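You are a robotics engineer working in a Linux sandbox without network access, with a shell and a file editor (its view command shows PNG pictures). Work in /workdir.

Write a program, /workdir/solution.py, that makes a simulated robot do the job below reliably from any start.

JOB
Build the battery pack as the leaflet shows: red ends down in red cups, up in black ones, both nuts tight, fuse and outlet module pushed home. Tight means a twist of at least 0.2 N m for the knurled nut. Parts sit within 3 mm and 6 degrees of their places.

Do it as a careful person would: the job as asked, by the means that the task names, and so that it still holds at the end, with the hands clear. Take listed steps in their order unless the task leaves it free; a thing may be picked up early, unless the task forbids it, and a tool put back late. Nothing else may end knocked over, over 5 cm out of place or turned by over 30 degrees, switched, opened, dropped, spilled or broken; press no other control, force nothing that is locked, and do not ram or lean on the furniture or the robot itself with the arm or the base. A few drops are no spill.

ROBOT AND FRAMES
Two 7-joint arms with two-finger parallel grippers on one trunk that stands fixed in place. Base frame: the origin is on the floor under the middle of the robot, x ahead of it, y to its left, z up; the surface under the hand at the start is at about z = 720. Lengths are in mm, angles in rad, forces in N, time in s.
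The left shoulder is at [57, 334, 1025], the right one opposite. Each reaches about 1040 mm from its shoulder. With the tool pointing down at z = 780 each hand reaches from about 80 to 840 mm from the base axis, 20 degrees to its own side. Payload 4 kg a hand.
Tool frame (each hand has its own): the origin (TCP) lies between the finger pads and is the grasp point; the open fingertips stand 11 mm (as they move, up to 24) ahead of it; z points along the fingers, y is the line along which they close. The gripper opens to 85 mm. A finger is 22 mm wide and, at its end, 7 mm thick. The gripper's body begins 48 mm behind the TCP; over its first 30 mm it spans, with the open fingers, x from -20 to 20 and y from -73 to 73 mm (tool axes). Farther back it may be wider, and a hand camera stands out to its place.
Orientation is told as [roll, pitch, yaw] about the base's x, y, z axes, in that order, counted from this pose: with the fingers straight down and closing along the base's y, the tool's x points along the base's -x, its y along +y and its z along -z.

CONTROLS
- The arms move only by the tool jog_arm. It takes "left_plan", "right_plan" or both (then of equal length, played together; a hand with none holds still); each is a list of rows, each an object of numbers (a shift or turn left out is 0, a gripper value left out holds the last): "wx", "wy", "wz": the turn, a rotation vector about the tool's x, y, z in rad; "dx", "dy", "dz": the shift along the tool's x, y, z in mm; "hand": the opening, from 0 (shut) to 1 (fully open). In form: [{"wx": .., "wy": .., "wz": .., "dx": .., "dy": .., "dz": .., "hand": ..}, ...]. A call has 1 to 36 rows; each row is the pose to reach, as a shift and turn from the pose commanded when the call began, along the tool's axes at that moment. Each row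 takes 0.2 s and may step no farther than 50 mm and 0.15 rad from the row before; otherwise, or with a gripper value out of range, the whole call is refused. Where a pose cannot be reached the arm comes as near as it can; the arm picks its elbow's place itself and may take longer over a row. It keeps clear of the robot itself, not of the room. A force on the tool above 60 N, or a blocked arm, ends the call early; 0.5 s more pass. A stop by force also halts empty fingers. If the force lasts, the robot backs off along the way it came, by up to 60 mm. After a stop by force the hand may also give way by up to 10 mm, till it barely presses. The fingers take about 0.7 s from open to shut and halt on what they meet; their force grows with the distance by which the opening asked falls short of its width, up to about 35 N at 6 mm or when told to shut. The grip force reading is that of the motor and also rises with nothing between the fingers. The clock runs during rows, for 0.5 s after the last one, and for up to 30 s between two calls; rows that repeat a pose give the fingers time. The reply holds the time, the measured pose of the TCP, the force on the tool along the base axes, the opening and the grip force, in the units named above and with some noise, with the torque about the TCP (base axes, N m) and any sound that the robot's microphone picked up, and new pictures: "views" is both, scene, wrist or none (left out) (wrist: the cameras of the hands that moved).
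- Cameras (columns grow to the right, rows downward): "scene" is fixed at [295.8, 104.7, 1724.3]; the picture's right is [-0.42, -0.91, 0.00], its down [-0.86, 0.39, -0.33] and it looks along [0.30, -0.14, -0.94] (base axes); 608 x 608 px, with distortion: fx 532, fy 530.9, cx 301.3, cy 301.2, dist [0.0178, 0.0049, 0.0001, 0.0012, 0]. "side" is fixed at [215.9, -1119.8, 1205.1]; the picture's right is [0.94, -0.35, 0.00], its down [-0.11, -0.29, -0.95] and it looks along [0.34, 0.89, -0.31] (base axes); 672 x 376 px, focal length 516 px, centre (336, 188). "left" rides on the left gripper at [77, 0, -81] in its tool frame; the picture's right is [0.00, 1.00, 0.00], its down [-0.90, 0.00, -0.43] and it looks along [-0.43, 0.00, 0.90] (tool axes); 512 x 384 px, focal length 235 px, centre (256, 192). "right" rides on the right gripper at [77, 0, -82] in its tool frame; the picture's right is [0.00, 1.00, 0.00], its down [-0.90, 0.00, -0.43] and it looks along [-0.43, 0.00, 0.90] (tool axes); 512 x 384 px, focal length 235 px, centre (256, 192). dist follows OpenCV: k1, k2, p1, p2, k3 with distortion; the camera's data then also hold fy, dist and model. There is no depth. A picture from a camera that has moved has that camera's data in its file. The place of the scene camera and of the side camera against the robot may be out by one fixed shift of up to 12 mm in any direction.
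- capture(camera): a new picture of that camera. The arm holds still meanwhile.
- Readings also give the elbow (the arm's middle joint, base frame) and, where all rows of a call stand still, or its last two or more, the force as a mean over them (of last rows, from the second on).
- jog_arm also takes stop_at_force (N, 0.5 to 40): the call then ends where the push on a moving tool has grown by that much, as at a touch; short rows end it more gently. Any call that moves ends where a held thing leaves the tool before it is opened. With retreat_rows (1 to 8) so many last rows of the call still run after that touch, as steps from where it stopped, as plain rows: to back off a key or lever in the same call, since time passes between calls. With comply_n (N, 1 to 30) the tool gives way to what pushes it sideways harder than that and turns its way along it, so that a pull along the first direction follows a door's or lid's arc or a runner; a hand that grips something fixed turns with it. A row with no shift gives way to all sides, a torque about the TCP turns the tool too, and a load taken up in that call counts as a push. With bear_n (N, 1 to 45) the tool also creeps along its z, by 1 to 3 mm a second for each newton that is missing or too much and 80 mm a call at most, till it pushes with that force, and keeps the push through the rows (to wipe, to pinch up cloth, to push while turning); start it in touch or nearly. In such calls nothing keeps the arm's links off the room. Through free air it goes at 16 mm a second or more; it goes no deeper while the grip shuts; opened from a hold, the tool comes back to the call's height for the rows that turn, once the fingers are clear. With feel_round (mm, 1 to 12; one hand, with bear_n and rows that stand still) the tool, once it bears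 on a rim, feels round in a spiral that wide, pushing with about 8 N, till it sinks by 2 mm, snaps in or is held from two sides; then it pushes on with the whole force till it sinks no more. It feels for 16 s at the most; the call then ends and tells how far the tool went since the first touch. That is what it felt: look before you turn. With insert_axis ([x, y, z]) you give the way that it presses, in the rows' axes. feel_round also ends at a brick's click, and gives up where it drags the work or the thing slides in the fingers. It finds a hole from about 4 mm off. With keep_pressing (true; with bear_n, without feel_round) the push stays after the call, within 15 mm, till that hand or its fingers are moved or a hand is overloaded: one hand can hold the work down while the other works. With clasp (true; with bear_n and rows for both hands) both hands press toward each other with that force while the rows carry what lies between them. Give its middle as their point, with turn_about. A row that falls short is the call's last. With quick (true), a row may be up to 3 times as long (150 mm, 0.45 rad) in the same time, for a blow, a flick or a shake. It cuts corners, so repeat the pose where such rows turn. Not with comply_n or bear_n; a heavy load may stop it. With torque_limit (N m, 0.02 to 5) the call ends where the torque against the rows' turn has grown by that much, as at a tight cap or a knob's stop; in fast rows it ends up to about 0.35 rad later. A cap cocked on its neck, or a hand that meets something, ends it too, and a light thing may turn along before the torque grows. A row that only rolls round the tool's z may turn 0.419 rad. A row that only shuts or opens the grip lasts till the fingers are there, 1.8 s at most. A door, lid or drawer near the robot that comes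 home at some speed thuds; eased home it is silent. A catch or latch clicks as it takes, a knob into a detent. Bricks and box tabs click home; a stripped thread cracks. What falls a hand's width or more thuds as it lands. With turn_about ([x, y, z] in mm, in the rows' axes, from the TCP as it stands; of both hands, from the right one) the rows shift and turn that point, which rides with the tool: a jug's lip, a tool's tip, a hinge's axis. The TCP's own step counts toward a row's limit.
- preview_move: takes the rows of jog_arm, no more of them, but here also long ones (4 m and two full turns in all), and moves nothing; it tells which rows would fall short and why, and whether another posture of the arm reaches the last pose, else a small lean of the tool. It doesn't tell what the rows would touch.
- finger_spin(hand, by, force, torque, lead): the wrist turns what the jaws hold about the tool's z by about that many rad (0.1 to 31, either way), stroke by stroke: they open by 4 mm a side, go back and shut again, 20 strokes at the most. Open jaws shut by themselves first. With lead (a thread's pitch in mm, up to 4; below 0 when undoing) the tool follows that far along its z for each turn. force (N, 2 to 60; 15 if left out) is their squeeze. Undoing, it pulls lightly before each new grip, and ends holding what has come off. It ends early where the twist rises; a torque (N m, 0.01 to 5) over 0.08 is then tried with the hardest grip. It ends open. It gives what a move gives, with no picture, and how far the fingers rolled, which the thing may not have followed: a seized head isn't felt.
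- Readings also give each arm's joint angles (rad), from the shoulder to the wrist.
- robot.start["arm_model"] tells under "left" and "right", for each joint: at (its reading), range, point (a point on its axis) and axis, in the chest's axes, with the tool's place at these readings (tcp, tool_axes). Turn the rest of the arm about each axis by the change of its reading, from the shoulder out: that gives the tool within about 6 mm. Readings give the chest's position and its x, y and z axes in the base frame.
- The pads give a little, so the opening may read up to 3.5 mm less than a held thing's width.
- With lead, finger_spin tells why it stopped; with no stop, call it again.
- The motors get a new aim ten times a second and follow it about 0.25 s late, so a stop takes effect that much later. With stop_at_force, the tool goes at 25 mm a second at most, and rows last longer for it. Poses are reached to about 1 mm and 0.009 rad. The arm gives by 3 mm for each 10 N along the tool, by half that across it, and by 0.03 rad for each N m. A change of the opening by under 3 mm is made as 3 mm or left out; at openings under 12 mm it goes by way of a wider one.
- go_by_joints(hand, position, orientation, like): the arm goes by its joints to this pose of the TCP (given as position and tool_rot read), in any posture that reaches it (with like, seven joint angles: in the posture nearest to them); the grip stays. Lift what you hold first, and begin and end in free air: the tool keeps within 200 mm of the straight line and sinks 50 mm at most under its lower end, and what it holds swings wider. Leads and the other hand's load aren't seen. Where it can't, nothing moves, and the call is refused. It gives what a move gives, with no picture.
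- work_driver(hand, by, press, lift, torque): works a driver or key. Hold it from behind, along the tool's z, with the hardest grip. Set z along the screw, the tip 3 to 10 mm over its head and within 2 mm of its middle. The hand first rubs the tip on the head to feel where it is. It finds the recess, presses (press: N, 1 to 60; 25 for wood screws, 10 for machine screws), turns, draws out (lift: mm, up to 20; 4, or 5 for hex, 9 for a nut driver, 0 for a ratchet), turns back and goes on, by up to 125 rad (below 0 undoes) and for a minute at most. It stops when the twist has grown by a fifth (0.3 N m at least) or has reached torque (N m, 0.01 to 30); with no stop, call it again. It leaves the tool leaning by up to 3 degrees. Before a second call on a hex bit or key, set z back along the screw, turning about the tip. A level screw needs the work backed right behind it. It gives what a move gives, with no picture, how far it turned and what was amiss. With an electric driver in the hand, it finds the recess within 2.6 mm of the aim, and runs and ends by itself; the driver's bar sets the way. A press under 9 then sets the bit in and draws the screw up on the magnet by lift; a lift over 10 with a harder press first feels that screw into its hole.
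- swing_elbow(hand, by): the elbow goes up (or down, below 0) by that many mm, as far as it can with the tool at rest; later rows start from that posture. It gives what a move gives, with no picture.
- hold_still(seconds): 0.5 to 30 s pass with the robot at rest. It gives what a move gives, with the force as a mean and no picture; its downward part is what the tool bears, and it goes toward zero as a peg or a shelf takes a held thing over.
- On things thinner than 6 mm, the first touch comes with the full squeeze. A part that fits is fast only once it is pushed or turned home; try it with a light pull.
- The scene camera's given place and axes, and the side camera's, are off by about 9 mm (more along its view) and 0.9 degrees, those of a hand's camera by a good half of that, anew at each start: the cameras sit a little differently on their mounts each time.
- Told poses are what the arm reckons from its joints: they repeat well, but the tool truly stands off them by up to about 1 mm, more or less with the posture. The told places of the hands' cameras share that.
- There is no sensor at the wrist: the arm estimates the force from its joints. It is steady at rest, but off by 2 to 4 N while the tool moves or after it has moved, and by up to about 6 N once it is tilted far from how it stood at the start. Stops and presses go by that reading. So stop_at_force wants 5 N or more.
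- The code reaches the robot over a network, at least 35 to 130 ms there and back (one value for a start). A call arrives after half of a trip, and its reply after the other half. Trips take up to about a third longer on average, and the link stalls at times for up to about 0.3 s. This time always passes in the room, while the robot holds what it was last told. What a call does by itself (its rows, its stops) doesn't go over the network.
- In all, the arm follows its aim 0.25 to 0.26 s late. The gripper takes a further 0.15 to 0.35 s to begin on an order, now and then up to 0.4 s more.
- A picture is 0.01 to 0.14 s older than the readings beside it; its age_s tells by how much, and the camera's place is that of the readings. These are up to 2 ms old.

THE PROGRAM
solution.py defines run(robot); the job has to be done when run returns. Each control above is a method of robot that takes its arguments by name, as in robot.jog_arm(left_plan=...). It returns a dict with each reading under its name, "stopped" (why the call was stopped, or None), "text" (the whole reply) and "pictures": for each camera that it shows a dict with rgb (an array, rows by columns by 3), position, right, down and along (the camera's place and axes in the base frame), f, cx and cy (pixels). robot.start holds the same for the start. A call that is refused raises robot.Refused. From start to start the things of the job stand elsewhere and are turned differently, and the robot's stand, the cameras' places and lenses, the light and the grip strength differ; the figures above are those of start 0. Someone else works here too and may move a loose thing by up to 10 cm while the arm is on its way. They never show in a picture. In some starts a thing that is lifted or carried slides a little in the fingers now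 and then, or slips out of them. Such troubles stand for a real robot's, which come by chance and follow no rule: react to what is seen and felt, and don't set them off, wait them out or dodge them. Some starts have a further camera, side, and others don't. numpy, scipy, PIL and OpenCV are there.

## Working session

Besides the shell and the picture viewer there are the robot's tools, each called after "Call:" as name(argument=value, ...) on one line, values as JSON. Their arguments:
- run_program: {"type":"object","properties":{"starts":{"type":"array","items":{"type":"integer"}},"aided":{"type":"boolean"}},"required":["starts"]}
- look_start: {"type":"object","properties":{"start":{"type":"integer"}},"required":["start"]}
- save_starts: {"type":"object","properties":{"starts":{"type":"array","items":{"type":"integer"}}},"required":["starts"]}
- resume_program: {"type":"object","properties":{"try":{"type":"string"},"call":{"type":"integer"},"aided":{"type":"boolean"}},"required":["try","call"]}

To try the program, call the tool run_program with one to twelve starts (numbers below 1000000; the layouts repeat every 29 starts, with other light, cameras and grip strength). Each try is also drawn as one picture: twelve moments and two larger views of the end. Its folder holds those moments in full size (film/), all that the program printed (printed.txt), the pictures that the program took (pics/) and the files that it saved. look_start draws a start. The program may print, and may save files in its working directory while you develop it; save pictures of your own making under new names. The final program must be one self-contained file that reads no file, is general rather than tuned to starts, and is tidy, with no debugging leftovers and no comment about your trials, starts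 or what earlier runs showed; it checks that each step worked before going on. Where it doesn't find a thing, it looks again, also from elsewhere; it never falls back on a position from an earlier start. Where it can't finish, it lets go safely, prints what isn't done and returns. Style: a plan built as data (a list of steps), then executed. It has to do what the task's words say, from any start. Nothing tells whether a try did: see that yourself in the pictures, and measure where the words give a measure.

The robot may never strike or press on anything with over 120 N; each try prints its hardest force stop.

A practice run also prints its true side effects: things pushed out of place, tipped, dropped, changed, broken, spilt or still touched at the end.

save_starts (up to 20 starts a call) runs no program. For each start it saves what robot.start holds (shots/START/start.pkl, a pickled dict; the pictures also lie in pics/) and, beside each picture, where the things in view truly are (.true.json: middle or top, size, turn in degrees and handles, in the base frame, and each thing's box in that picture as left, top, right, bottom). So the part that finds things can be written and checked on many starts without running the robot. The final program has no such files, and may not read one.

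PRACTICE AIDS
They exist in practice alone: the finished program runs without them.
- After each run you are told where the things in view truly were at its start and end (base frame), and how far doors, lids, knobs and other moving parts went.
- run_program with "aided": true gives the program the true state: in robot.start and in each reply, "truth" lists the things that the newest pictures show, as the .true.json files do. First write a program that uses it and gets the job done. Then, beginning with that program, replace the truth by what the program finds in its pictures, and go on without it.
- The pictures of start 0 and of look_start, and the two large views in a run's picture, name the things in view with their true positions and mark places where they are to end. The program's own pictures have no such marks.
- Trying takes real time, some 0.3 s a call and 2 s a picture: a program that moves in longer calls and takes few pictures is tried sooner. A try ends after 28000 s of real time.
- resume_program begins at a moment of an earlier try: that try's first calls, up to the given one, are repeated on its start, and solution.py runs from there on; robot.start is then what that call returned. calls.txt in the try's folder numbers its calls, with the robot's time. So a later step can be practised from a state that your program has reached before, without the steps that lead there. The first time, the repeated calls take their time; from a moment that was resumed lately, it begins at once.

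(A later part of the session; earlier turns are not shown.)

View /workdir/v/s.png

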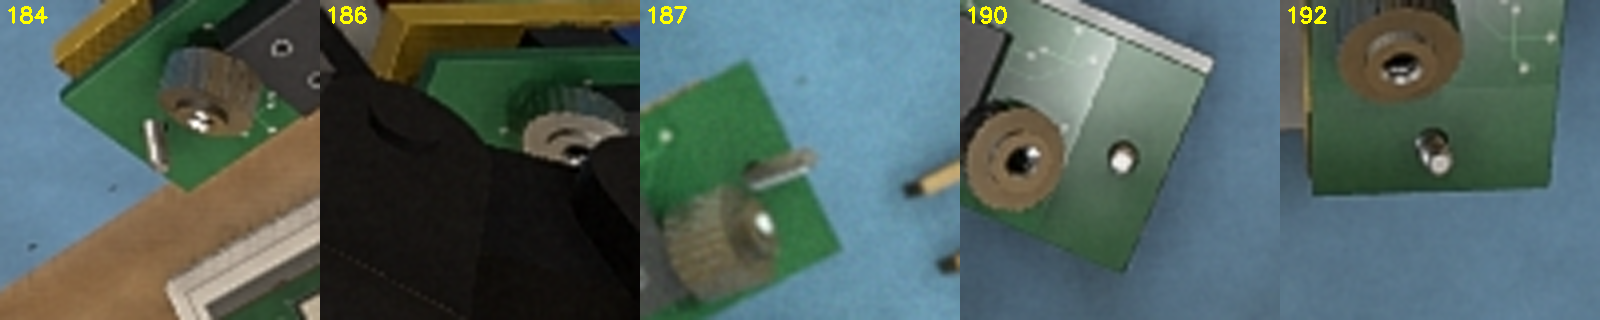

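```bash
cd /workdir; wc -l src/*.py; cat src/35_search.py src/40_scene.py
```

```text
   246 src/10_geometry.py
   182 src/20_shapes.py
   306 src/30_vision.py
   133 src/35_search.py
   308 src/40_scene.py
    60 src/45_relief.py
   297 src/50_arms.py
   254 src/60_routes.py
   372 src/70_work.py
    36 src/90_plan.py
  2194 total


def traces_of(thing, views, others=None, count=5):
    """The thing's traces in the views that show it best."""
    middle = thing.middle
    views = sorted((v for v in views if (middle - v.frame[:3, 3]) @ v.frame[:3, 2] > 20),
                   key=lambda v: norm(middle - v.frame[:3, 3]) * (1 if v.shows(v.project(middle[None]))[0] else 3))
    traces = []
    for view in views:
        trace = Trace(view, thing, others)
        if len(trace.rows) >= 12 and trace.share > 0.1:
            traces.append(trace)
        if len(traces) == count:
            break
    return traces


def climb(thing, traces, trials):
    """Applies that one of some motions which the traces rate highest."""
    thing.pose = trials[sum(trace.weight * trace.rate(trials) for trace in traces).argmax()] @ thing.pose


def merit(scores):
    """One figure for edge and colour agreement."""
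    return float(scores[0] * (0.4 + 0.6 * scores[1]))


class Volume:
    """A block of space in voxels: how well each agrees with each colour, over all views that show it.

    Pixels that the `known` solids account for are left out. `floor` gives the height of the floor under points.
    """

    def __init__(self, views, low, high, step, known=(), floor=None):
        spans = [np.arange(a, b + 1e-6, step) for a, b in zip(low, high)]
        self.low, self.step, self.size = np.array(low, float), step, np.array([len(span) for span in spans])
        self.values = np.zeros((len(COLOURS), self.size.prod() + 1), np.uint8)
        masks = [view.unclaimed(known) for view in views]
        for cells in batches(np.arange(self.size.prod()), 50000):
            points = self.points(cells).astype(np.float32)
            if floor:
                mat, wood = self.mean(views, masks, points, [COLOURS.index("mat"), COLOURS.index("wood")])
                filled = mat + wood * (floor(points) == TABLE_HEIGHT) < 0.85 * 255
                cells, points = cells[filled], points[filled]
            self.values[1:, cells] = self.mean(views, masks, points, range(1, len(COLOURS))) + 0.5

    def points(self, cells):
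        return self.low + self.step * np.transpose(np.unravel_index(cells, self.size))

    @staticmethod
    def mean(views, masks, points, colours):
        total, weights = np.zeros((len(colours), len(points)), np.float32), np.full(len(points), 0.3, np.float32)
        for view, mask in zip(views, masks):
            into = inv(view.frame).astype(np.float32)
            local = points @ into[:3, :3].T + into[:3, 3]
            pixels = local[:, :2] * (view.focal / np.maximum(local[:, 2:], 5)) + view.centre.astype(np.float32)
            seen = np.flatnonzero(sample(mask, pixels, cv2.INTER_NEAREST))
            local, (column, row) = local[seen], pixels[seen].round().astype(int).T
            weight = np.minimum(300 ** 2 / np.einsum("ij,ij->i", local, local), 1.5)
            weights[seen] += weight
            total[:, seen] += weight * view.colours.reshape(len(COLOURS), -1)[np.ix_(colours, row * view.size[0] + column)]
        return total / weights

    def lookup(self, seeds, offsets, colours):
        """Mean agreement with the colours at some offsets from each of the seed voxels."""
        steps, means = (offsets / self.step).round().astype(int), []
        for some in batches(seeds, 5000):
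            x, y, z = np.array(np.unravel_index(some, self.size))[:, :, None] + steps.T[:, None]
            inside = (x >= 0) & (x < self.size[0]) & (y >= 0) & (y < self.size[1])
            cells = (x * self.size[1] + y) * self.size[2] + z.clip(0, self.size[2] - 1)
            means.append(self.values[colours, np.where(inside, cells, -1)].mean(1) / 255)
        return np.concatenate(means)

    def guesses(self, shape, places, floor=None):
        """Likely poses of a shape, in groups for up to so many places. `floor` gives the height under points."""
        main = np.bincount(shape.skin_colour).argmax()
        stride = 2 if shape.radius > 60 else 1
        coloured = np.flatnonzero(ndimage.maximum_filter(self.values[main, :-1].reshape(self.size), 3) > 0.3 * 255)
        coloured = coloured[(np.array(np.unravel_index(coloured, self.size))[:2] % stride == 0).all(0)]
        found = []
        for rest in shape.rests:
            lying = shape.resting(rest, 0, 0, 0, 0)
            skin = carried(lying, shape.skin)
            core = np.random.default_rng(0).permutation(np.flatnonzero(skin[:, 5] > -0.5))[:int(30 + shape.radius)]
            anchor, colours = skin[core, :3].mean(0), shape.skin_colour[core]
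            inner = skin[core, :3] - 1.5 * skin[core, 3:] - anchor
            outer = halo(apply(lying, shape.hull), 1.5 + 1.5 * self.step, anchor[2]) - anchor
            cells, points = coloured, self.points(coloured)
            if floor:
                rises = floor(points) + anchor[2] - points[:, 2]
                level = np.abs(rises) <= self.step / 2
                cells, points = cells[level], (points + np.outer(rises, Z))[level]
            for yaw in shape.yaws(rest, np.clip(np.degrees(stride * self.step / shape.radius), 1.5, 15)):
                spin = turn(Z, yaw)
                best = np.argsort(-self.lookup(cells, apply(spin, inner[:14]), colours[:14]))[:50 * places]
                scores = (self.lookup(cells[best], apply(spin, inner), colours)
                          - 0.7 * self.lookup(cells[best], apply(spin, outer), main))
                start = spin @ pose(-anchor) @ lying
                found += [(score, point, start) for score, point in zip(scores, points[best]) if score > 0.1]
        return distinct(shape, found, places)


def halo(points, margin, height):
    """Points round the outline that some points have from above, `margin` outside it."""
    rays = circle(1, 0, 2 * np.pi / 24)[:, :3]
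    outline = np.vstack([points[(points @ ray).argmax()] + margin * ray for ray in rays])
    outline = np.vstack([outline, outline[:1]])
    run = np.r_[0, np.cumsum(norm(np.diff(outline[:, :2], axis=0), axis=1))]
    at = spaced(0, run[-1], run[-1] / 32)
    return np.c_[np.interp(at, run, outline[:, 0]), np.interp(at, run, outline[:, 1]), 0 * at + height]


def mismatch(shape, A, B):
    """The angle between two orientations of a shape, leaving out the turns that its symmetry hides."""
    if shape.fold == ROUND:
        return angle(A[:3, 2], B[:3, 2])
    relative = A[:3, :3].T @ B[:3, :3]
    trace = max(np.trace(relative), relative[2, 2] - relative[0, 0] - relative[1, 1] if shape.fold == 2 else -1)
    return float(np.degrees(np.arccos(np.clip((trace - 1) / 2, -1, 1))))


def distinct(shape, found, places, ways=4):
    """Sorts scored guesses into places, and keeps for each the best few turns of each way of lying."""
    groups, apart = [], max(14.0, 0.6 * np.sort(shape.high - shape.low)[1])
    for score, point, start in sorted(found, key=lambda guess: -guess[0])[:8000]:
        group = next((g for g in groups if abs(g[1][0] - point[0]) < apart and abs(g[1][1] - point[1]) < apart), None)
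        if group is None and len(groups) < places:
            groups.append((score, point, [pose(point) @ start]))
        elif group and score > 0.5 * group[0]:
            alike = [other for other in group[2] if other[2, :3] @ start[2, :3] > 0.9]
            if len(alike) < ways and all(mismatch(shape, start, other) > 35 for other in alike):
                group[2].append(pose(point) @ start)
    return [poses for _, _, poses in groups]


# ---------------------------------------------------------------------------
# The scene: where everything is, as far as the pictures have shown it.
# ---------------------------------------------------------------------------

LEAFLET = Shape("leaflet", [box(1, 0, 2, 420, 0, 297, "white")], step=20)
LARGE_PARTS = (BASE, HOLDER, BOARD)
COLOURED_PARTS = (CELL,) * 8 + (RED_LINK, BLUE_LINK, BLACK_LINK, FUSE)
PALE_PARTS = (SLEEVE, SLEEVE, NUT, NUT, OUTLET)
PARTS = LARGE_PARTS + COLOURED_PARTS + PALE_PARTS
STAND_HEIGHT = 8.0
CREDIBLE = 0.4
VIEW_ERROR = np.array([0.6, 0.6, 0.4, 0.04, 0.04, 0.04])
FLAT, LOOSE, PLAY = (4, 4, 0, 0, 0, 10), (4, 4, 4, 6, 6, 10), (0.25, 0.25, 0.1, 0.1, 0.1, 0.15)
GRIPPED, SLID = (0.4, 0.5, 0.25, 0.3, 0.6, 0.4), (2, 0.5, 2, 0.3, 3, 0.4)
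OFFERED, ARM_TO_ARM = (1.5, 1.5, 1.5, 0.4, 0.4, 0.4), (0.8, 0.8, 0.8, 0.1, 0.1, 0.1)


def sight_fingers(mount, views):
    """Shifts a camera on its mount until the hand's pads lie where its pictures show them."""
    traces = [Trace(view, Thing(pad_outlines(view.opening)), carried_along=True) for view in views]
    for spans in ((either_way(12, 1.5), either_way(12, 1), either_way(24, 1.5)), (either_way(2, 0.5),) * 3):
        trials = motions(np.eye(4), *spans, [0], [0], [0])
        scores = sum(trace.rate(trace.view.tool @ trials @ inv(trace.view.tool)) for trace in traces[:2])
        mount.pose = inv(trials[scores.argmax()]) @ mount.pose
    adjust(traces, [Freedom([mount], mount.pose, [5, 5, 5, 0.05, 0.05, 0.05])], [2, 1.5])
    for view in views:
        view.cover_hand()
    return traces


def fit(thing, views, others, flat):
    """Fits a guess to the views, `flat` on its floor or in any attitude. Returns its merit."""
    shape = thing.shape
    traces = traces_of(thing, views, others, 4)
    if not traces:
        return 0.0
    near, swing = either_way(3, 1.5), np.degrees(2 / shape.radius) * np.arange(-2, 3)
    climb(thing, traces, motions(pose(thing.middle), either_way(10, 2.5), either_way(10, 2.5), [0], [0], [0], [0]))
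    upright = shape.fold == ROUND and abs(thing.pose[2, 2]) > 0.95
    climb(thing, traces, motions(pose(thing.middle), near, near, [0] if flat else near, [0], [0], [0] if upright else swing))
    if not flat:
        climb(thing, traces, motions(pose(thing.middle), [0], [0], near, 1.5 * swing, 1.5 * swing, [0]))
    freedom = Freedom([thing], pose(thing.middle), FLAT if flat else LOOSE)
    adjust(traces, [freedom], [3, 2, 2])
    traces = traces_of(thing, views, others, 4)
    adjust(traces, [freedom], [1.5])
    return merit(agreement(traces))


class Scene:
    """The mat, the leaflet and the parts whose places are known."""

    def __init__(self):
        self.mat, self.fixtures, self.things, self.pack = None, [], [], []

    def solids(self, *but):
        return self.fixtures + [solid for thing in self.things if thing not in but for solid in thing.solids]

    @property
    def loose(self):
        return [thing for thing in self.things if thing not in self.pack]

    def one(self, shape):
        return next((thing for thing in self.things if thing.shape is shape), None)

    def over_pack(self, thing):
        """Whether a thing lies on the pack, or leans over its base."""
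        hull = apply(inv(self.pack[0].pose) @ thing.pose, thing.shape.hull)
        return (np.abs(hull[:, :2]) < BASE.high[:2] - 3).all(1).any()

    def floor(self, points):
        """The height of the mat or the table under some points."""
        on_mat = (np.abs(apply(inv(self.mat.pose), points)[..., :2]) < MAT.high[:2] + 4).all(-1)
        return TABLE_HEIGHT + MAT_THICKNESS * on_mat

    @staticmethod
    def find_mat(views):
        for guess, *_ in Volume(views, (400, -700, 732), (950, 700, 732), 6).guesses(MAT, 1):
            mat = Thing(MAT, shift(z=TABLE_HEIGHT - guess[2, 3]) @ guess @ turn(Z, 0 if guess[0, 0] > 0 else 180))
            for across, along, swing in ((18, 0, 3), (0, 210, 0), (9, 9, 1.5), (0, 120, 0), (6, 6, 1)):
                traces = traces_of(mat, views, None, len(views))
                climb(mat, traces, motions(
                    mat.pose, either_way(across, 3), either_way(along, 3), [0], [0], [0], either_way(swing, 0.5)))
            return mat
        return None

    def find_leaflet(self, views):
        """The solids of the leaflet, which leans back from its foot behind the mat."""
        edge, middle = self.mat.middle[0] + MAT.high[0], self.mat.middle[1]
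        volume = Volume(views, (edge + 10, middle - 550, 720.5), (edge + 320, middle + 550, 720.5), 2.5)
        for foot, *_ in volume.guesses(LEAFLET_FOOT, 1):
            foot = foot @ turn(Z, 0 if foot[0, 0] > 0 else 180) @ shift(-4)
            leaflet = Thing(LEAFLET, foot @ turn(Y, 22))
            traces = traces_of(leaflet, views, None, 10)
            climb(leaflet, traces, motions(
                foot, either_way(4, 1), either_way(12, 3), [0], [0], either_way(9, 1.5), either_way(1, 0.5)))
            adjust(traces, [Freedom([leaflet], foot, [3, 10, 0, 0, 5, 1])], [5, 4, 3, 2])
            return moved(leaflet.pose, [box(10, 0, 20, 424, z, z + 12) for z in range(0, 300, 12)])
        return []

    def calibrate(self, views, pad_traces, rounds):
        """Fits the errors of the views, the things and, given traces of the pads, the cameras' mounts to one another.

        Each round is a reach in pixels and the share of its usual error that a view may have.
        """
        traces = [trace for thing in [self.mat] + self.things for trace in traces_of(
            thing, views, Solids(self.solids(thing)[len(self.fixtures):]), 12 if thing.shape.radius > 60 else 4)]
        mounts = {trace.view.mount for trace in pad_traces}
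        freedoms = [Freedom([mount], mount.pose, [3, 3, 3, 0.6, 0.6, 0.6]) for mount in mounts]
        groups = [[thing] for thing in [self.mat] + self.loose] + [self.pack] * bool(self.pack)
        freedoms += [Freedom(group, pose(group[0].middle), LOOSE if group[0].askew else FLAT) for group in groups]
        for reach, share in rounds:
            errors = [Freedom([view.error], np.eye(4), share * VIEW_ERROR, view.error.pose) for view in views]
            adjust(traces + pad_traces, freedoms + errors, [reach])

    def missing(self, shapes, held=()):
        left = list(shapes)
        for thing in self.things + list(held):
            if thing.shape in left:
                left.remove(thing.shape)
        return left

    def detect(self, views, shapes, low, high, spare, anywhere):
        """Adds those of the shapes that the views show in a block of space: flat on the floor, or `anywhere` in it."""
        volume = Volume(views, low, high, 3.5, self.solids()[1:], self.floor)
        others, found, wanted = Solids(self.solids()), [], list(shapes)
        for shape in dict.fromkeys(shapes):
            for group in volume.guesses(shape, shapes.count(shape) + spare, None if anywhere else self.floor):
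                guesses = [Thing(shape, guess) for guess in group]
                scores = [fit(guess, views, others, not anywhere) for guess in guesses]
                found.append((max(scores), guesses[int(np.argmax(scores))]))
        for score, thing in sorted(found, key=lambda entry: -entry[0]):
            if thing.shape in wanted and score > CREDIBLE / 2:
                others, loose = Solids(self.solids()), Thing(thing.shape, thing.pose)
                better = fit(loose, views, others, False)
                thing.askew = anywhere or better > score + 0.1 and self.propped(loose)
                if thing.askew:
                    score, thing.pose = better, loose.pose
                if score > CREDIBLE and self.has_room(thing):
                    wanted.remove(thing.shape)
                    self.things.append(thing)
        return wanted

    def has_room(self, thing):
        """Whether a thing keeps out of the table and the known things, but for what may plug into the pack."""
        hull = apply(thing.pose, thing.shape.hull)
        return min(Solids(self.solids(*self.pack[1:])).distance(hull).min(), hull[:, 2].min() - TABLE_HEIGHT,
                   Solids(self.solids()).distance(thing.middle[None])[0]) > -4

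    def propped(self, thing):
        """Whether it could be resting on more than one floor."""
        hull = apply(thing.pose, thing.shape.hull)
        edge = np.abs(np.abs(apply(inv(self.mat.pose), hull)[:, :2]) - MAT.high[:2]).min()
        return edge < 3 or Solids(self.solids(thing)[1:]).distance(hull).min() < 3

    def seek(self, views, shapes, low, high):
        """Detects shapes with ever more effort. Returns those that stay missing."""
        for spare, anywhere in ((2, False), (8, False), (6, True)):
            if shapes:
                shapes = self.detect(views, shapes, low, np.add(high, 90 * anywhere * Z), spare, anywhere)
        return shapes

    def level(self, thing):
        """Sets a thing that was fitted in any attitude flat on the mat or on a stand, if it all but lies so."""
        place = about(thing.pose[:3, 3], aligning(thing.pose[:3, 2], Z)) @ thing.pose
        for rise in self.floor(thing.middle) + np.array([0, STAND_HEIGHT]) - place[2, 3]:
            if abs(rise) < 2.5 and angle(thing.pose[:3, 2], Z) < 1.5:
                thing.pose, thing.askew = shift(z=rise) @ place, False

    def set_up(self, views):
        """Finds the mat and the leaflet. Returns the traces of the pads, by which the cameras' mounts are fitted."""
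        pad_traces = [trace for mount in {view.mount for view in views}
                      for trace in sight_fingers(mount, [view for view in views if view.mount is mount])]
        self.mat = self.find_mat(views)
        if self.mat:
            self.calibrate(views, pad_traces, [(5, 0.02), (5, 0.02), (4, 0.05), (3, 0.1)])
            self.fixtures = self.mat.solids + self.find_leaflet(views)
        return pad_traces

    def review(self, views):
        """Forgets the loose things that new views do not bear out, and finds the pack again."""
        self.calibrate(views, [], [(3, 0.4), (2, 0.5)])
        for thing in self.loose:
            if fit(thing, views, Solids(self.solids(thing)), not thing.askew) < CREDIBLE:
                self.things.remove(thing)
        if self.pack:
            base = self.pack[0]
            whole = Shape("pack", [solid for thing in self.pack for solid in moved(thing.seat, thing.shape.solids)], fold=1, step=6)
            others, found = Solids(self.solids(*self.pack)), [Thing(whole, base.pose)]
            scores = [fit(found[0], views, others, True)]
            if scores[0] < CREDIBLE:
                volume = Volume(views, base.middle - [230, 230, 53], base.middle + [230, 230, 70], 4, others.items[1:], self.floor)
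                found += [Thing(whole, guess) for group in volume.guesses(whole, 2, self.floor) for guess in group]
                scores += [fit(guess, views, others, True) for guess in found[1:]]
            base.pose = found[int(np.argmax(scores))].pose
            self.tidy_pack()

    def take_in(self, views, held):
        """Builds or renews the scene from views of the whole mat. The parts in the hands are not sought."""
        pad_traces = []
        if self.mat:
            self.review(views)
        else:
            pad_traces = self.set_up(views)
        if not self.mat:
            return
        x, y, _ = self.mat.middle
        if self.missing(LARGE_PARTS, held):
            self.detect(views, self.missing(LARGE_PARTS, held), (x - 190, y - 460, 737), (x + 230, y + 460, 762), 1, True)
            self.calibrate(views, pad_traces, [(4, 0.05), (3, 0.1), (3, 0.2), (2, 0.4)])
            for thing in self.loose:
                if thing.shape in LARGE_PARTS and thing.askew:
                    self.level(thing)
                    if not thing.askew and thing.pose[2, 3] > self.floor(thing.middle) + 4:
                        self.fixtures += moved(shift(z=-STAND_HEIGHT) @ thing.pose, [box(0, 0, 50, 140, 0, 7.5)])
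        if not self.pack and self.one(BASE):
            self.join(self.one(BASE), np.eye(4))
        for shapes in (COLOURED_PARTS, PALE_PARTS):
            self.seek(views, self.missing(shapes, held), (x - 182, y - 470, 723), (x + 270, y + 480, 779))
        self.calibrate(views, pad_traces, [(2, 0.4), (2, 0.5), (1.5, 0.5)])

    def join(self, thing, seat):
        """Makes a thing a part of the pack, at a pose in the frame of the pack's base."""
        thing.seat = seat
        self.pack.append(thing)

    def tidy_pack(self):
        for thing in self.pack[1:]:
            thing.pose = self.pack[0].pose @ thing.seat

    def follow(self, view, things, hiding=()):
        """Corrects the pose of some things, as one but for their play, from a new view. Returns its merit."""
        def traces():
            made = [Trace(view, thing, Solids(self.solids(thing) + list(hiding))) for thing in things]
            return [trace for trace in made if len(trace.rows) >= 10]

        self.tidy_pack()
        frame, seen = pose(np.mean([thing.middle for thing in things], 0)), traces()
        if not seen:
            return 0.0
        near, swing = either_way(6, 1.5), either_way(2, 1) * 40 / max(40, things[0].shape.radius)
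        trials = motions(frame, near, near, [0], [0], [0], swing)
        scores = sum(len(trace.rows) * trace.rate(trials) for trace in seen)
        if scores.max() > 1.15 * scores[len(scores) // 2]:
            for thing in things:
                thing.pose = trials[scores.argmax()] @ thing.pose
            seen = traces()
        freedoms = [Freedom([view.error], np.eye(4), VIEW_ERROR), Freedom(things, frame, LOOSE if things[0].askew else FLAT)]
        freedoms += [Freedom([thing], pose(thing.middle), PLAY) for thing in things[1:]]
        adjust(seen, freedoms, [3, 2, 1.5, 1.5])
        return merit(np.average([trace.agreement() for trace in seen], 0, [len(trace.rows) for trace in seen]))

    def sound(self, view, thing, heights):
        """Seats a thing of the pack at that one of some heights over the base's foot which a view bears out best."""
        rises = np.array([shift(z=height - thing.seat[2, 3]) for height in heights])
        thing.seat = rises[Trace(view, thing, Solids(self.solids(thing))).rate(rises).argmax()] @ thing.seat
        self.tidy_pack()

    def fit_load(self, views, load):
        """Fits a held part to the view of its own hand, and to any from the other hand.

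        Returns a merit and a pose in the tool frame for each of two cases: it lies as it was gripped, or it has slid.
        """
        hand, opening, outside = views[0].hand, views[0].opening, views[1:]
        frame, gripped = hand @ shift(z=fingertip(opening) - 8), hand @ load.gripped
        others = Solids(self.solids() + moved(hand, gripper(opening)[:11] if outside else []))

        def traces(guess):
            for view in views:
                trace = Trace(view, guess, others)
                if len(trace.rows) >= 8:
                    yield trace

        def settle(start, spread):
            guess = Thing(load.shape, start)
            errors = [Freedom([view.error], np.eye(4), ARM_TO_ARM) for view in outside]
            adjust(list(traces(guess)), [Freedom([guess], frame, spread)] + errors, [2 + len(outside), 1.5, 1.5])
            score = sum(merit(trace.agreement()) for trace in traces(guess)) / len(views)
            for view in outside:
                view.error.pose = np.eye(4)
            return score, inv(hand) @ guess.pose

        spans = either_way(10, 1), [0], either_way(12, 1), [0], either_way(20, 2), [0]
        slides, trials, slid = grid(*spans) / [8, 1, 12, 1, 12, 1], motions(frame, *spans), []
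        ratings = sum(trace.rate(trials) for trace in traces(Thing(load.shape, gripped))) * (1 - 0.1 * norm(slides, axis=1))
        for _ in range(3 * len(views)):
            i = ratings.argmax()
            ratings[norm(slides - slides[i], axis=1) < 0.3] = 0
            score, place = settle(trials[i] @ gripped, SLID)
            slid.append((score - 0.05 * norm(slides[i]), place))
        return settle(gripped, GRIPPED), max(slid, key=lambda case: case[0])

    def bears_out(self, view, thing, exactly):
        """Whether a view shows a thing where it is thought to be, exactly or roughly; None where it cannot tell."""
        trace = Trace(view, thing, Solids(self.solids(thing)))
        if trace.share < 0.4 or len(trace.rows) < 15:
            return None
        edges, colours = trace.agreement()
        return bool(edges > 0.27 if exactly else merit((edges, colours)) > 0.12 or colours > 0.6)

    def gone(self, view):
        """The loose things that a view should show well, and does not."""
        for thing in self.loose:
            local = apply(inv(view.frame), thing.middle)
            if norm(local) < 330 and local[2] > 0.7 * norm(local) and self.bears_out(view, thing, False) is False:
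                yield thing
```

```bash
cd /workdir; cat src/70_work.py src/90_plan.py
```

```text
# ---------------------------------------------------------------------------
# The work: looking, fetching, passing, seating, and checking each of them.
# ---------------------------------------------------------------------------

# Stations of a hand camera: x and distance from the middle of the point that it looks at, heading and tilt.
# The second sweep is made only where the first one leaves something unfound; after trouble they are staggered.
SWEEPS = (
    ((620, 330, 180, 0), (660, 110, 225, -5), (740, 110, -25, 25), (760, 340, 0, 25), (570, 250, 0, 20), (690, 190, -90, 0)),
    ((700, 480, -90, 0), (620, 80, -90, 0), (850, 140, -20, 35), (830, 420, 15, 35), (590, 470, 30, 15), (560, 100, -30, 10)),
)
STATION_ORDER = ((0, 1), (1, 0), (2, 3), (3, 2), (4, 5), (5, 4))
STAGGERS = (0, 35, -35)
UNSEEN_TABLE = [box(680, 0, 420, 1400, TABLE_HEIGHT, 850), box(980, 0, 160, 1400, TABLE_HEIGHT, 1020)]
TOUCH, PUSH = 7.0, 22.0
GIVE = 0.8
SEEN = 0.25
SEATED, PLUGGED, PLUG_GRIP = 4.0, 5.5, 11.5
THREAD, PITCH, TWIST, TIGHT = 5.5, 1.0, 0.33, 0.26
NUT_GRIP, NUT_OPENING = 3.5, 38
MOST_MOVES, MOST_TROUBLES, MOST_CHECKS, MOST_SPINS = 40, 9, 3, 7
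AIMS = (0.5, 0.5, 0.6, 0.8, np.inf)


class Builder:
    """Carries out the steps of the plan."""

    def __init__(self, robot):
        self.body, self.scene = Body(robot), Scene()
        self.fitted, self.done, self.troubles, self.failures = {}, set(), 0, []
        self.stale, self.doubtful = True, False

    def relief(self, *but):
        return Relief(self.scene.solids(*but) or UNSEEN_TABLE)

    def seat(self, step):
        return self.scene.one(step.host).pose @ step.offset

    # -- Looking --

    def sweep(self, stations):
        """Views of the whole mat from both hands."""
        middle, views = (self.scene.mat.middle[1] if self.scene.mat else -50) + STAGGERS[self.troubles % 3], []
        for pair in STATION_ORDER:
            goals = {}
            for arm, station in zip(self.body.arms, pair):
                x, y, heading, tilt = stations[station]
                point = np.array([x, middle + arm.side * y, TABLE_HEIGHT + MAT_THICKNESS])
                goals[arm] = arm.looking_at(point, 330, facing(arm.side * heading, tilt)), FULL_OPENING
            self.body.travel(goals, self.relief())
            for arm in self.body.arms:
                views.append(self.body.look(arm))
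                views[-1].cover_hand(arm.load.solids if arm.load else ())
        return views

    def take_stock(self):
        views, held = [], [arm.load for arm in self.body.arms if arm.load]
        for stations in SWEEPS:
            views += self.sweep(stations)
            self.scene.take_in(views, held)
            if not self.scene.missing(PARTS, held):
                break
        if not self.scene.pack:
            raise Trouble("the base was not found")
        self.stale = False

    def glance(self, arm, things):
        """One picture, which sets right the poses of the hand, its load and some things."""
        view, hiding = self.body.look(arm), []
        view.error.pose = np.eye(4) if things else arm.error
        if arm.load:
            (score, arm.load.pose), (slid_score, _) = self.scene.fit_load([view], arm.load)
            if slid_score > score + 0.1 + 0.12 * arm.checks or score < SEEN and not arm.checks:
                raise Trouble(f"the {arm.load.shape.name} may have slid in the fingers")
            hiding = moved(view.hand, arm.load.solids)
        if things:
            if self.scene.follow(view, things, hiding) < SEEN:
                self.stale = True
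                raise Trouble(f"the {things[0].shape.name} is not where it was")
            arm.error = view.error.pose
        return view

    def examine(self, arm):
        """Shows a load to the other hand's camera, to learn how it lies in the fingers."""
        other, load = self.body.other(arm), arm.load
        arm.error = other.error = np.eye(4)
        shown, attitude = shift(620, arm.side * 20, 960) @ facing(arm.side * 30, 0), facing(arm.side * 75, 72)
        eye = apply(shown, load.middle) - apply(attitude, other.told_mount[:3, 3] + (170 + load.shape.radius / 2) * (Z - X / 8))
        self.body.travel({arm: (shown, None), other: (pose(eye) @ attitude, FULL_OPENING)}, self.relief())
        (score, place), slid = self.scene.fit_load([self.body.look(arm), self.body.look(other)], load)
        if slid[0] > score + 0.04:
            score, place = slid
        load.pose = load.gripped = place
        arm.checks += 1
        if score < SEEN or arm.checks > MOST_CHECKS:
            self.shed(arm)

    # -- Handling --

    def take_hold(self, arm, thing, place, width):
        """Shuts a hand on a part that is at a place."""
        self.body.grip(arm, 0)
        if not width - 5 < arm.opening < width + 2.5:
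            self.body.grip(arm, max(width, arm.opening) + 8)
            raise Trouble(f"the fingers did not shut on the {thing.shape.name}")
        thing.pose = thing.gripped = squared(thing.shape, inv(arm.tool) @ place, width)
        arm.load, arm.width, arm.checks = thing, width, 0

    def let_go(self, arm, place):
        """Opens a hand as far as there is room, leaves its part at a place, and rises."""
        thing, arm.load = arm.load, None
        self.body.grip(arm, arm.width + self.relief().slack(arm.tool, arm.width, 14))
        thing.pose, thing.askew = place, False
        self.scene.things.append(thing)
        self.body.rise(arm, 6, 20, 42)
        return thing

    def sink(self, arm, level, force=TOUCH):
        """Goes straight down till the hand pushes with a force, or would at a level. Returns its height over that."""
        depths, whole = [0.0], arm.target[2, 3] - level + force * GIVE
        while depths[-1] < whole:
            depths.append(min(depths[-1] + (5 if 6 < depths[-1] < whole - 22 and force == TOUCH else 2), whole))
        self.body.play({arm: [shift(z=-depth) @ arm.target for depth in depths[1:] or depths]}, stop_at_force=force)
        height = arm.tool[2, 3] - level
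        if gap(arm.aim, arm.told)[0] > 3:
            self.body.play({arm: [shift(z=-1) @ arm.tool]})
        return height

    def shed(self, arm):
        """Puts down a load on a free spot by touch, however it lies in the fingers."""
        shape, attitude = arm.load.shape, aligning(arm.target[:3, 2], -Z) @ pose(axes=arm.target[:3, :3])
        lowest = pose(free_spots(self.body, self.scene, shape)[0] + fingertip(arm.opening) * Z) @ attitude
        self.body.travel({arm: (arm.within_reach(shift(z=2 * shape.radius) @ lowest), None)}, self.relief())
        self.sink(arm, lowest[2, 3])
        arm.load, self.stale = None, True
        self.body.grip(arm, min(arm.opening + 14, FULL_OPENING))

    def fetch(self, move, step):
        arm, thing, relief = move.arm, move.thing, self.relief(move.thing)
        planned = thing.pose
        opening = min(move.width + relief.slack(move.tool, move.width, 20), FULL_OPENING)
        rise = self.relief().excess(move.tool[None], arm.bulk(opening), 12)[0] + 18
        self.body.travel({arm: (shift(z=rise) @ move.tool, opening)}, self.relief())
        view = self.glance(arm, [thing])
        if not self.troubles and next(self.scene.gone(view), None):
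            raise Trouble("something has been moved")
        if thing.shape.fold == ROUND:
            thing.pose = pose(thing.pose[:3, 3]) @ aligning(planned[:3, 2], thing.pose[:3, 2]) @ pose(axes=planned[:3, :3])
        tool = thing.pose @ inv(planned) @ move.tool
        path = stretch(arm.target, shift(z=rise - 6) @ tool, 10) + [shift(z=z) @ tool for z in (*np.arange(rise - 14, 6, -8), 3, 0)]
        path = [arm.within_reach(tool) for tool in path]
        if self.body.play({arm: path}, stop_at_force=10)["stopped"] and arm.tool[2, 3] > tool[2, 3] + 2:
            raise Trouble(f"the fingers met something on the way to the {thing.shape.name}")
        self.take_hold(arm, thing, thing.pose, move.width)
        self.scene.things.remove(thing)

    def hand_over(self, move, step):
        giver, taker, planned = move.arm, self.body.other(move.arm), move.arm.load.pose
        opening, taker.error = min(move.width + 16, FULL_OPENING), np.eye(4)
        self.body.travel({giver: (move.tool, None), taker: (move.tool @ move.taking @ shift(z=-STANDOFF), opening)}, self.relief())
        self.glance(giver, [])
        offered, views = Thing(step.shape, giver.tool @ giver.load.pose), [self.body.look(taker)]
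        goal = offered.pose @ inv(planned) @ move.taking
        self.body.glide(taker, goal @ shift(z=-24))
        try:
            if self.body.glide(taker, goal, 8, stop_at_force=10)["stopped"]:
                raise Trouble("the hands did not meet well")
            views.append(self.body.look(taker))
            fingers = Solids(moved(giver.tool, gripper(giver.opening)))
            traces = [Trace(view, offered, fingers) for view in views]
            adjust(traces, [Freedom([offered], pose(offered.middle), OFFERED)], [3, 2, 1.5])
            self.take_hold(taker, giver.load, offered.pose, move.width)
        except Trouble:
            self.body.glide(taker, goal @ shift(z=-STANDOFF))
            raise
        giver.load = None
        self.body.grip(giver, min(giver.width + 12, FULL_OPENING))
        self.body.glide(giver, giver.target @ shift(z=-STANDOFF))

    def park(self, move, step):
        arm, planned = move.arm, move.arm.load.pose
        self.body.travel({arm: (shift(z=16) @ move.tool, None)}, self.relief())
        self.glance(arm, [])
        tool = move.tool @ planned @ inv(arm.load.pose)
        self.body.glide(arm, shift(z=6) @ tool)
        if self.sink(arm, tool[2, 3]) > SEATED:
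            self.stale = True
            raise Trouble("something is in the way on the mat")
        self.glance(arm, [self.let_go(arm, move.tool @ planned)])

    def deliver(self, move, step):
        arm = move.arm
        twin = inv(self.seat(step)) @ move.tool @ arm.load.pose

        def over(height):
            return shift(z=height) @ self.seat(step) @ twin @ inv(arm.load.pose)

        low = step.entry + 3
        high = max(self.relief().excess(move.tool[None], arm.bulk(arm.opening), 16)[0] + 14, low + 8)
        covering = step.shape in LARGE_PARTS
        self.body.travel({arm: (shift(-70 * covering) @ over(high), None)}, self.relief())
        self.glance(arm, self.scene.pack)
        path = stretch(arm.target, over(high), 25) + stretch(over(high), over(low + 3), 20) + [over(low)]
        self.body.play({arm: [arm.within_reach(tool) for tool in path]})
        for near_enough in AIMS:
            self.glance(arm, [] if covering else self.scene.pack)
            arm.aim = arm.told
            if self.miss(arm, over(0)) < near_enough:
                break
            self.body.play({arm: stretch(arm.target, over(low + 3), 20) + [over(low + 1.5), over(low)]})
        step.insert(self, arm, step, over(0)[2, 3])
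        self.adopt(self.let_go(arm, self.seat(step)), step)
        self.confirm(arm, step)

    @staticmethod
    def miss(arm, tool):
        """How far, sideways, the underside of the load is from where it would be at a tool pose."""
        hull = apply(arm.load.pose, arm.load.shape.hull)
        now, then = apply(arm.tool, hull), apply(tool, hull)
        return norm((now - then)[then[:, 2] < then[:, 2].min() + 1, :2], axis=1).max()

    def in_seat(self, thing, step):
        """Whether a thing is in a step's seat, or farther down its thread than that."""
        seat = self.seat(step)
        place = shift(z=np.clip(apply(seat, thing.shape.middle)[2] - thing.middle[2], 0, THREAD)) @ thing.pose
        return any(np.less(gap(place, twin), (2.5, 9)).all() for twin in seat @ step.shape.twins)

    def adopt(self, thing, step):
        self.scene.join(thing, self.scene.one(step.host).seat @ step.offset)
        self.fitted[step.name] = thing

    def confirm(self, arm, step):
        """Looks whether a step's part is in its seat; if not, it counts as loose again."""
        if self.scene.bears_out(self.glance(arm, self.scene.pack), self.fitted[step.name], True) is False:
            self.scene.pack.remove(self.fitted.pop(step.name))
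            raise Trouble(f"the {step.shape.name} is not seen in its place")

    # -- Ways to bring a part home; `level` is the height of the hand when the part is there --

    def feel_round(self, arm, level):
        """Feels for the hole with a part that bears on a rim, and lowers it. Returns its height over its seat."""
        self.body.play({arm: [arm.target]}, bear_n=8, feel_round=3, insert_axis=(-arm.tool[2, :3]).tolist())
        return self.sink(arm, level)

    def slide_home(self, arm, step, level):
        if self.sink(arm, level) > SEATED and self.feel_round(arm, level) > SEATED:
            raise Trouble(f"the {step.shape.name} does not go down")

    def plug_in(self, arm, step, level):
        if self.sink(arm, level) < PLUG_GRIP and self.sink(arm, level, PUSH) < PLUGGED:
            return
        if self.feel_round(arm, level) > PLUG_GRIP or self.sink(arm, level, PUSH) > PLUGGED:
            raise Trouble(f"the {step.shape.name} does not go in")

    # -- Ways to make a part fast once it is in --

    def hover(self, step, height, opening):
        """Brings the hand that reaches it best over a step's part, pointing at a spot on that part's axis.

        Returns the arm, and its pose with the fingertips at that spot.
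        """
        def pointing(attitude):
            tips = apply(self.fitted[step.name].pose, height * Z)
            return pose(tips, attitude[:3, :3]) @ shift(z=-fingertip(opening))

        options = []
        for arm, heading in itertools.product(self.body.arms, range(0, 360, 30)):
            tool = pointing(arm.within_reach(shift(z=3) @ pointing(facing(heading, 0))))
            cost = arm.strain(tool) + angle(tool[:3, 2], -Z) / 2 + gap(arm.tool, tool)[0] / 1000
            options.append((cost + self.relief().crowding(shift(z=3)[None] @ tool, opening)[0].clip(0, 9), arm, tool))
        _, arm, tool = min(options, key=lambda option: option[0])
        self.body.travel({arm: (shift(z=24) @ tool, opening)}, self.relief())
        self.glance(arm, self.scene.pack)
        self.body.play({arm: [arm.within_reach(shift(z=z) @ pointing(tool)) for z in (20, 16, 13)]})
        return arm, pointing(tool)

    def press_home(self, step):
        arm, tool = self.hover(step, step.shape.high[2], 0)
        self.sink(arm, tool[2, 3])
        height = self.sink(arm, tool[2, 3], PUSH + 8)
        self.body.rise(arm, 6, 20, 42)
        self.confirm(arm, step)
        if height > SEATED:
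            raise Trouble(f"the {step.shape.name} stands proud")

    def gauge(self, arm, nut):
        """Looks how high on its rod a nut is, and returns its height over the board."""
        self.scene.sound(self.glance(arm, self.scene.pack), nut, BOARD_TOP + np.arange(-1, THREAD + 3, 0.25))
        return nut.seat[2, 3] - BOARD_TOP

    def tighten(self, step):
        nut = self.fitted[step.name]
        arm, tool = self.hover(step, NUT_GRIP, NUT_OPENING)
        tool = shift(z=BOARD_TOP - nut.seat[2, 3] + min(self.gauge(arm, nut), THREAD)) @ tool
        self.body.play({arm: [shift(z=z) @ tool for z in (9, 5, 2, 0)]}, stop_at_force=10)
        for _ in range(MOST_SPINS):
            why = self.body.work(arm, "finger_spin", by=31, force=15, torque=TWIST, lead=PITCH)["stopped"] or ""
            if why:
                break
            upright = aligning(arm.tool[:3, 2], tool[:3, 2]) @ pose(axes=arm.tool[:3, :3])
            self.body.glide(arm, shift(*tool[:2, 3], arm.tool[2, 3]) @ upright)
        self.body.rise(arm, 5, 14)
        height = self.gauge(arm, nut)
        self.body.rise(arm, 28)
        self.confirm(arm, step)
        slipping = re.search(r"at about ([\d.]+) N m", why)
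        if height > 2.5 or not (float(slipping[1]) >= TIGHT if slipping else "torque" in why):
            raise Trouble("the nut is not tight")

    # -- One step --

    def advance(self, step):
        """Makes the next move toward the end of a step."""
        if self.doubtful and self.body.holder:
            self.examine(self.body.holder)
        self.doubtful = False
        if self.stale:
            self.take_stock()
        if step.name in self.fitted:
            if step.secure:
                step.secure(self, step)
            self.done.add(step.name)
            return
        things = [thing for thing in self.scene.loose if thing.shape is step.shape]
        for thing in things:
            if self.in_seat(thing, step):
                return self.adopt(thing, step)
        if not things and not self.body.holder:
            raise Trouble(f"no {step.shape.name} was found")
        strays = [thing for thing in things if self.scene.over_pack(thing)]
        move = Router(self.body, self.scene, step, self.seat(step), self.failures).next_move(strays or things)
        if move is NO_MOVE:
            if self.body.holder:
                self.shed(self.body.holder)
            raise Trouble(f"no way was found to fit the {step.shape.name}")
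        try:
            {"fetch": self.fetch, "pass": self.hand_over, "park": self.park, "seat": self.deliver}[move.kind](move, step)
        except Trouble:
            self.failures.append((move.arm, move.taking if move.kind == "pass" else move.tool))
            raise

    def recover(self):
        """After trouble the hands rise; a part that is still held is to be examined, else all is looked over anew."""
        for arm in self.body.arms:
            with contextlib.suppress(Trouble):
                if arm.tool[2, 3] < 930:
                    self.body.rise(arm, 8, 25, 50)
        self.doubtful, self.stale = True, self.stale or not self.body.holder

    def carry_out(self, step):
        """Returns whether the step got done."""
        self.troubles, self.failures = 0, []
        for _ in range(MOST_MOVES):
            try:
                self.advance(step)
            except Trouble as trouble:
                print(f"{step.name}: {trouble}")
                self.troubles += 1
                self.recover()
            if step.name in self.done or self.troubles == MOST_TROUBLES:
                break
        return step.name in self.done

    def stand_clear(self):
        """Puts down what is still held, and takes the hands away from the work."""
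        for arm in self.body.arms:
            with contextlib.suppress(Trouble):
                if arm.load:
                    self.shed(arm)
        with contextlib.suppress(Trouble):
            self.body.travel({arm: (arm.rest, None) for arm in self.body.arms}, self.relief())


# ---------------------------------------------------------------------------
# The plan, in the leaflet's order. A step has its part, the thing and the pose
# in which that has its seat, the way down from first touch to seat, how it is
# put in, how it is made fast afterwards, and how far the hand may lean.
# ---------------------------------------------------------------------------

Step = namedtuple("Step", "name shape host offset entry insert secure most_lean", defaults=(Builder.slide_home, None, 90))

PLAN = [
    *(Step(f"cell {i + 1}, red end up", CELL, BASE, shift(x, y, 9.7), 12.8)
      for i, (x, y, colour) in enumerate(CUPS) if colour == "black"),
    *(Step(f"cell {i + 1}, red end down", CELL, BASE, shift(x, y, 74.7) @ UPSIDE_DOWN, 12.8)
      for i, (x, y, colour) in enumerate(CUPS) if colour == "red"),
    *(Step(f"sleeve {i + 1}", SLEEVE, BASE, shift(0, y, 9.7), ROD_TOP - 9.7) for i, y in enumerate(RODS)),
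    Step("holder", HOLDER, BASE, shift(0, 0, 64.7), ROD_TOP - 64.7),
    Step("red link", RED_LINK, HOLDER, shift(0, 40.5, 10), 14),
    Step("black link", BLACK_LINK, HOLDER, shift(0, -40.5, 10), 14),
    Step("blue link", BLUE_LINK, HOLDER, shift(0, 0, 10), 14),
    Step("board", BOARD, BASE, shift(0, 0, 84.7), ROD_TOP - 84.7),
    *(Step(f"nut {i + 1}", NUT, BASE, shift(0, y, BOARD_TOP + THREAD), ROD_TOP - BOARD_TOP - THREAD,
           secure=Builder.tighten, most_lean=7)
      for i, y in enumerate(RODS)),
    Step("fuse", FUSE, BOARD, pose(FUSE_SOCKET), 16.5, Builder.plug_in, Builder.press_home),
    Step("outlet module", OUTLET, BOARD, pose(OUTLET_SOCKET), 9.7, Builder.plug_in, Builder.press_home),
]


def run(robot):
    builder = Builder(robot)
    for index, step in enumerate(PLAN):
        if not builder.carry_out(step):
            print("Not done:", "; ".join(step.name for step in PLAN[index:]))
            break
    builder.stand_clear()
```

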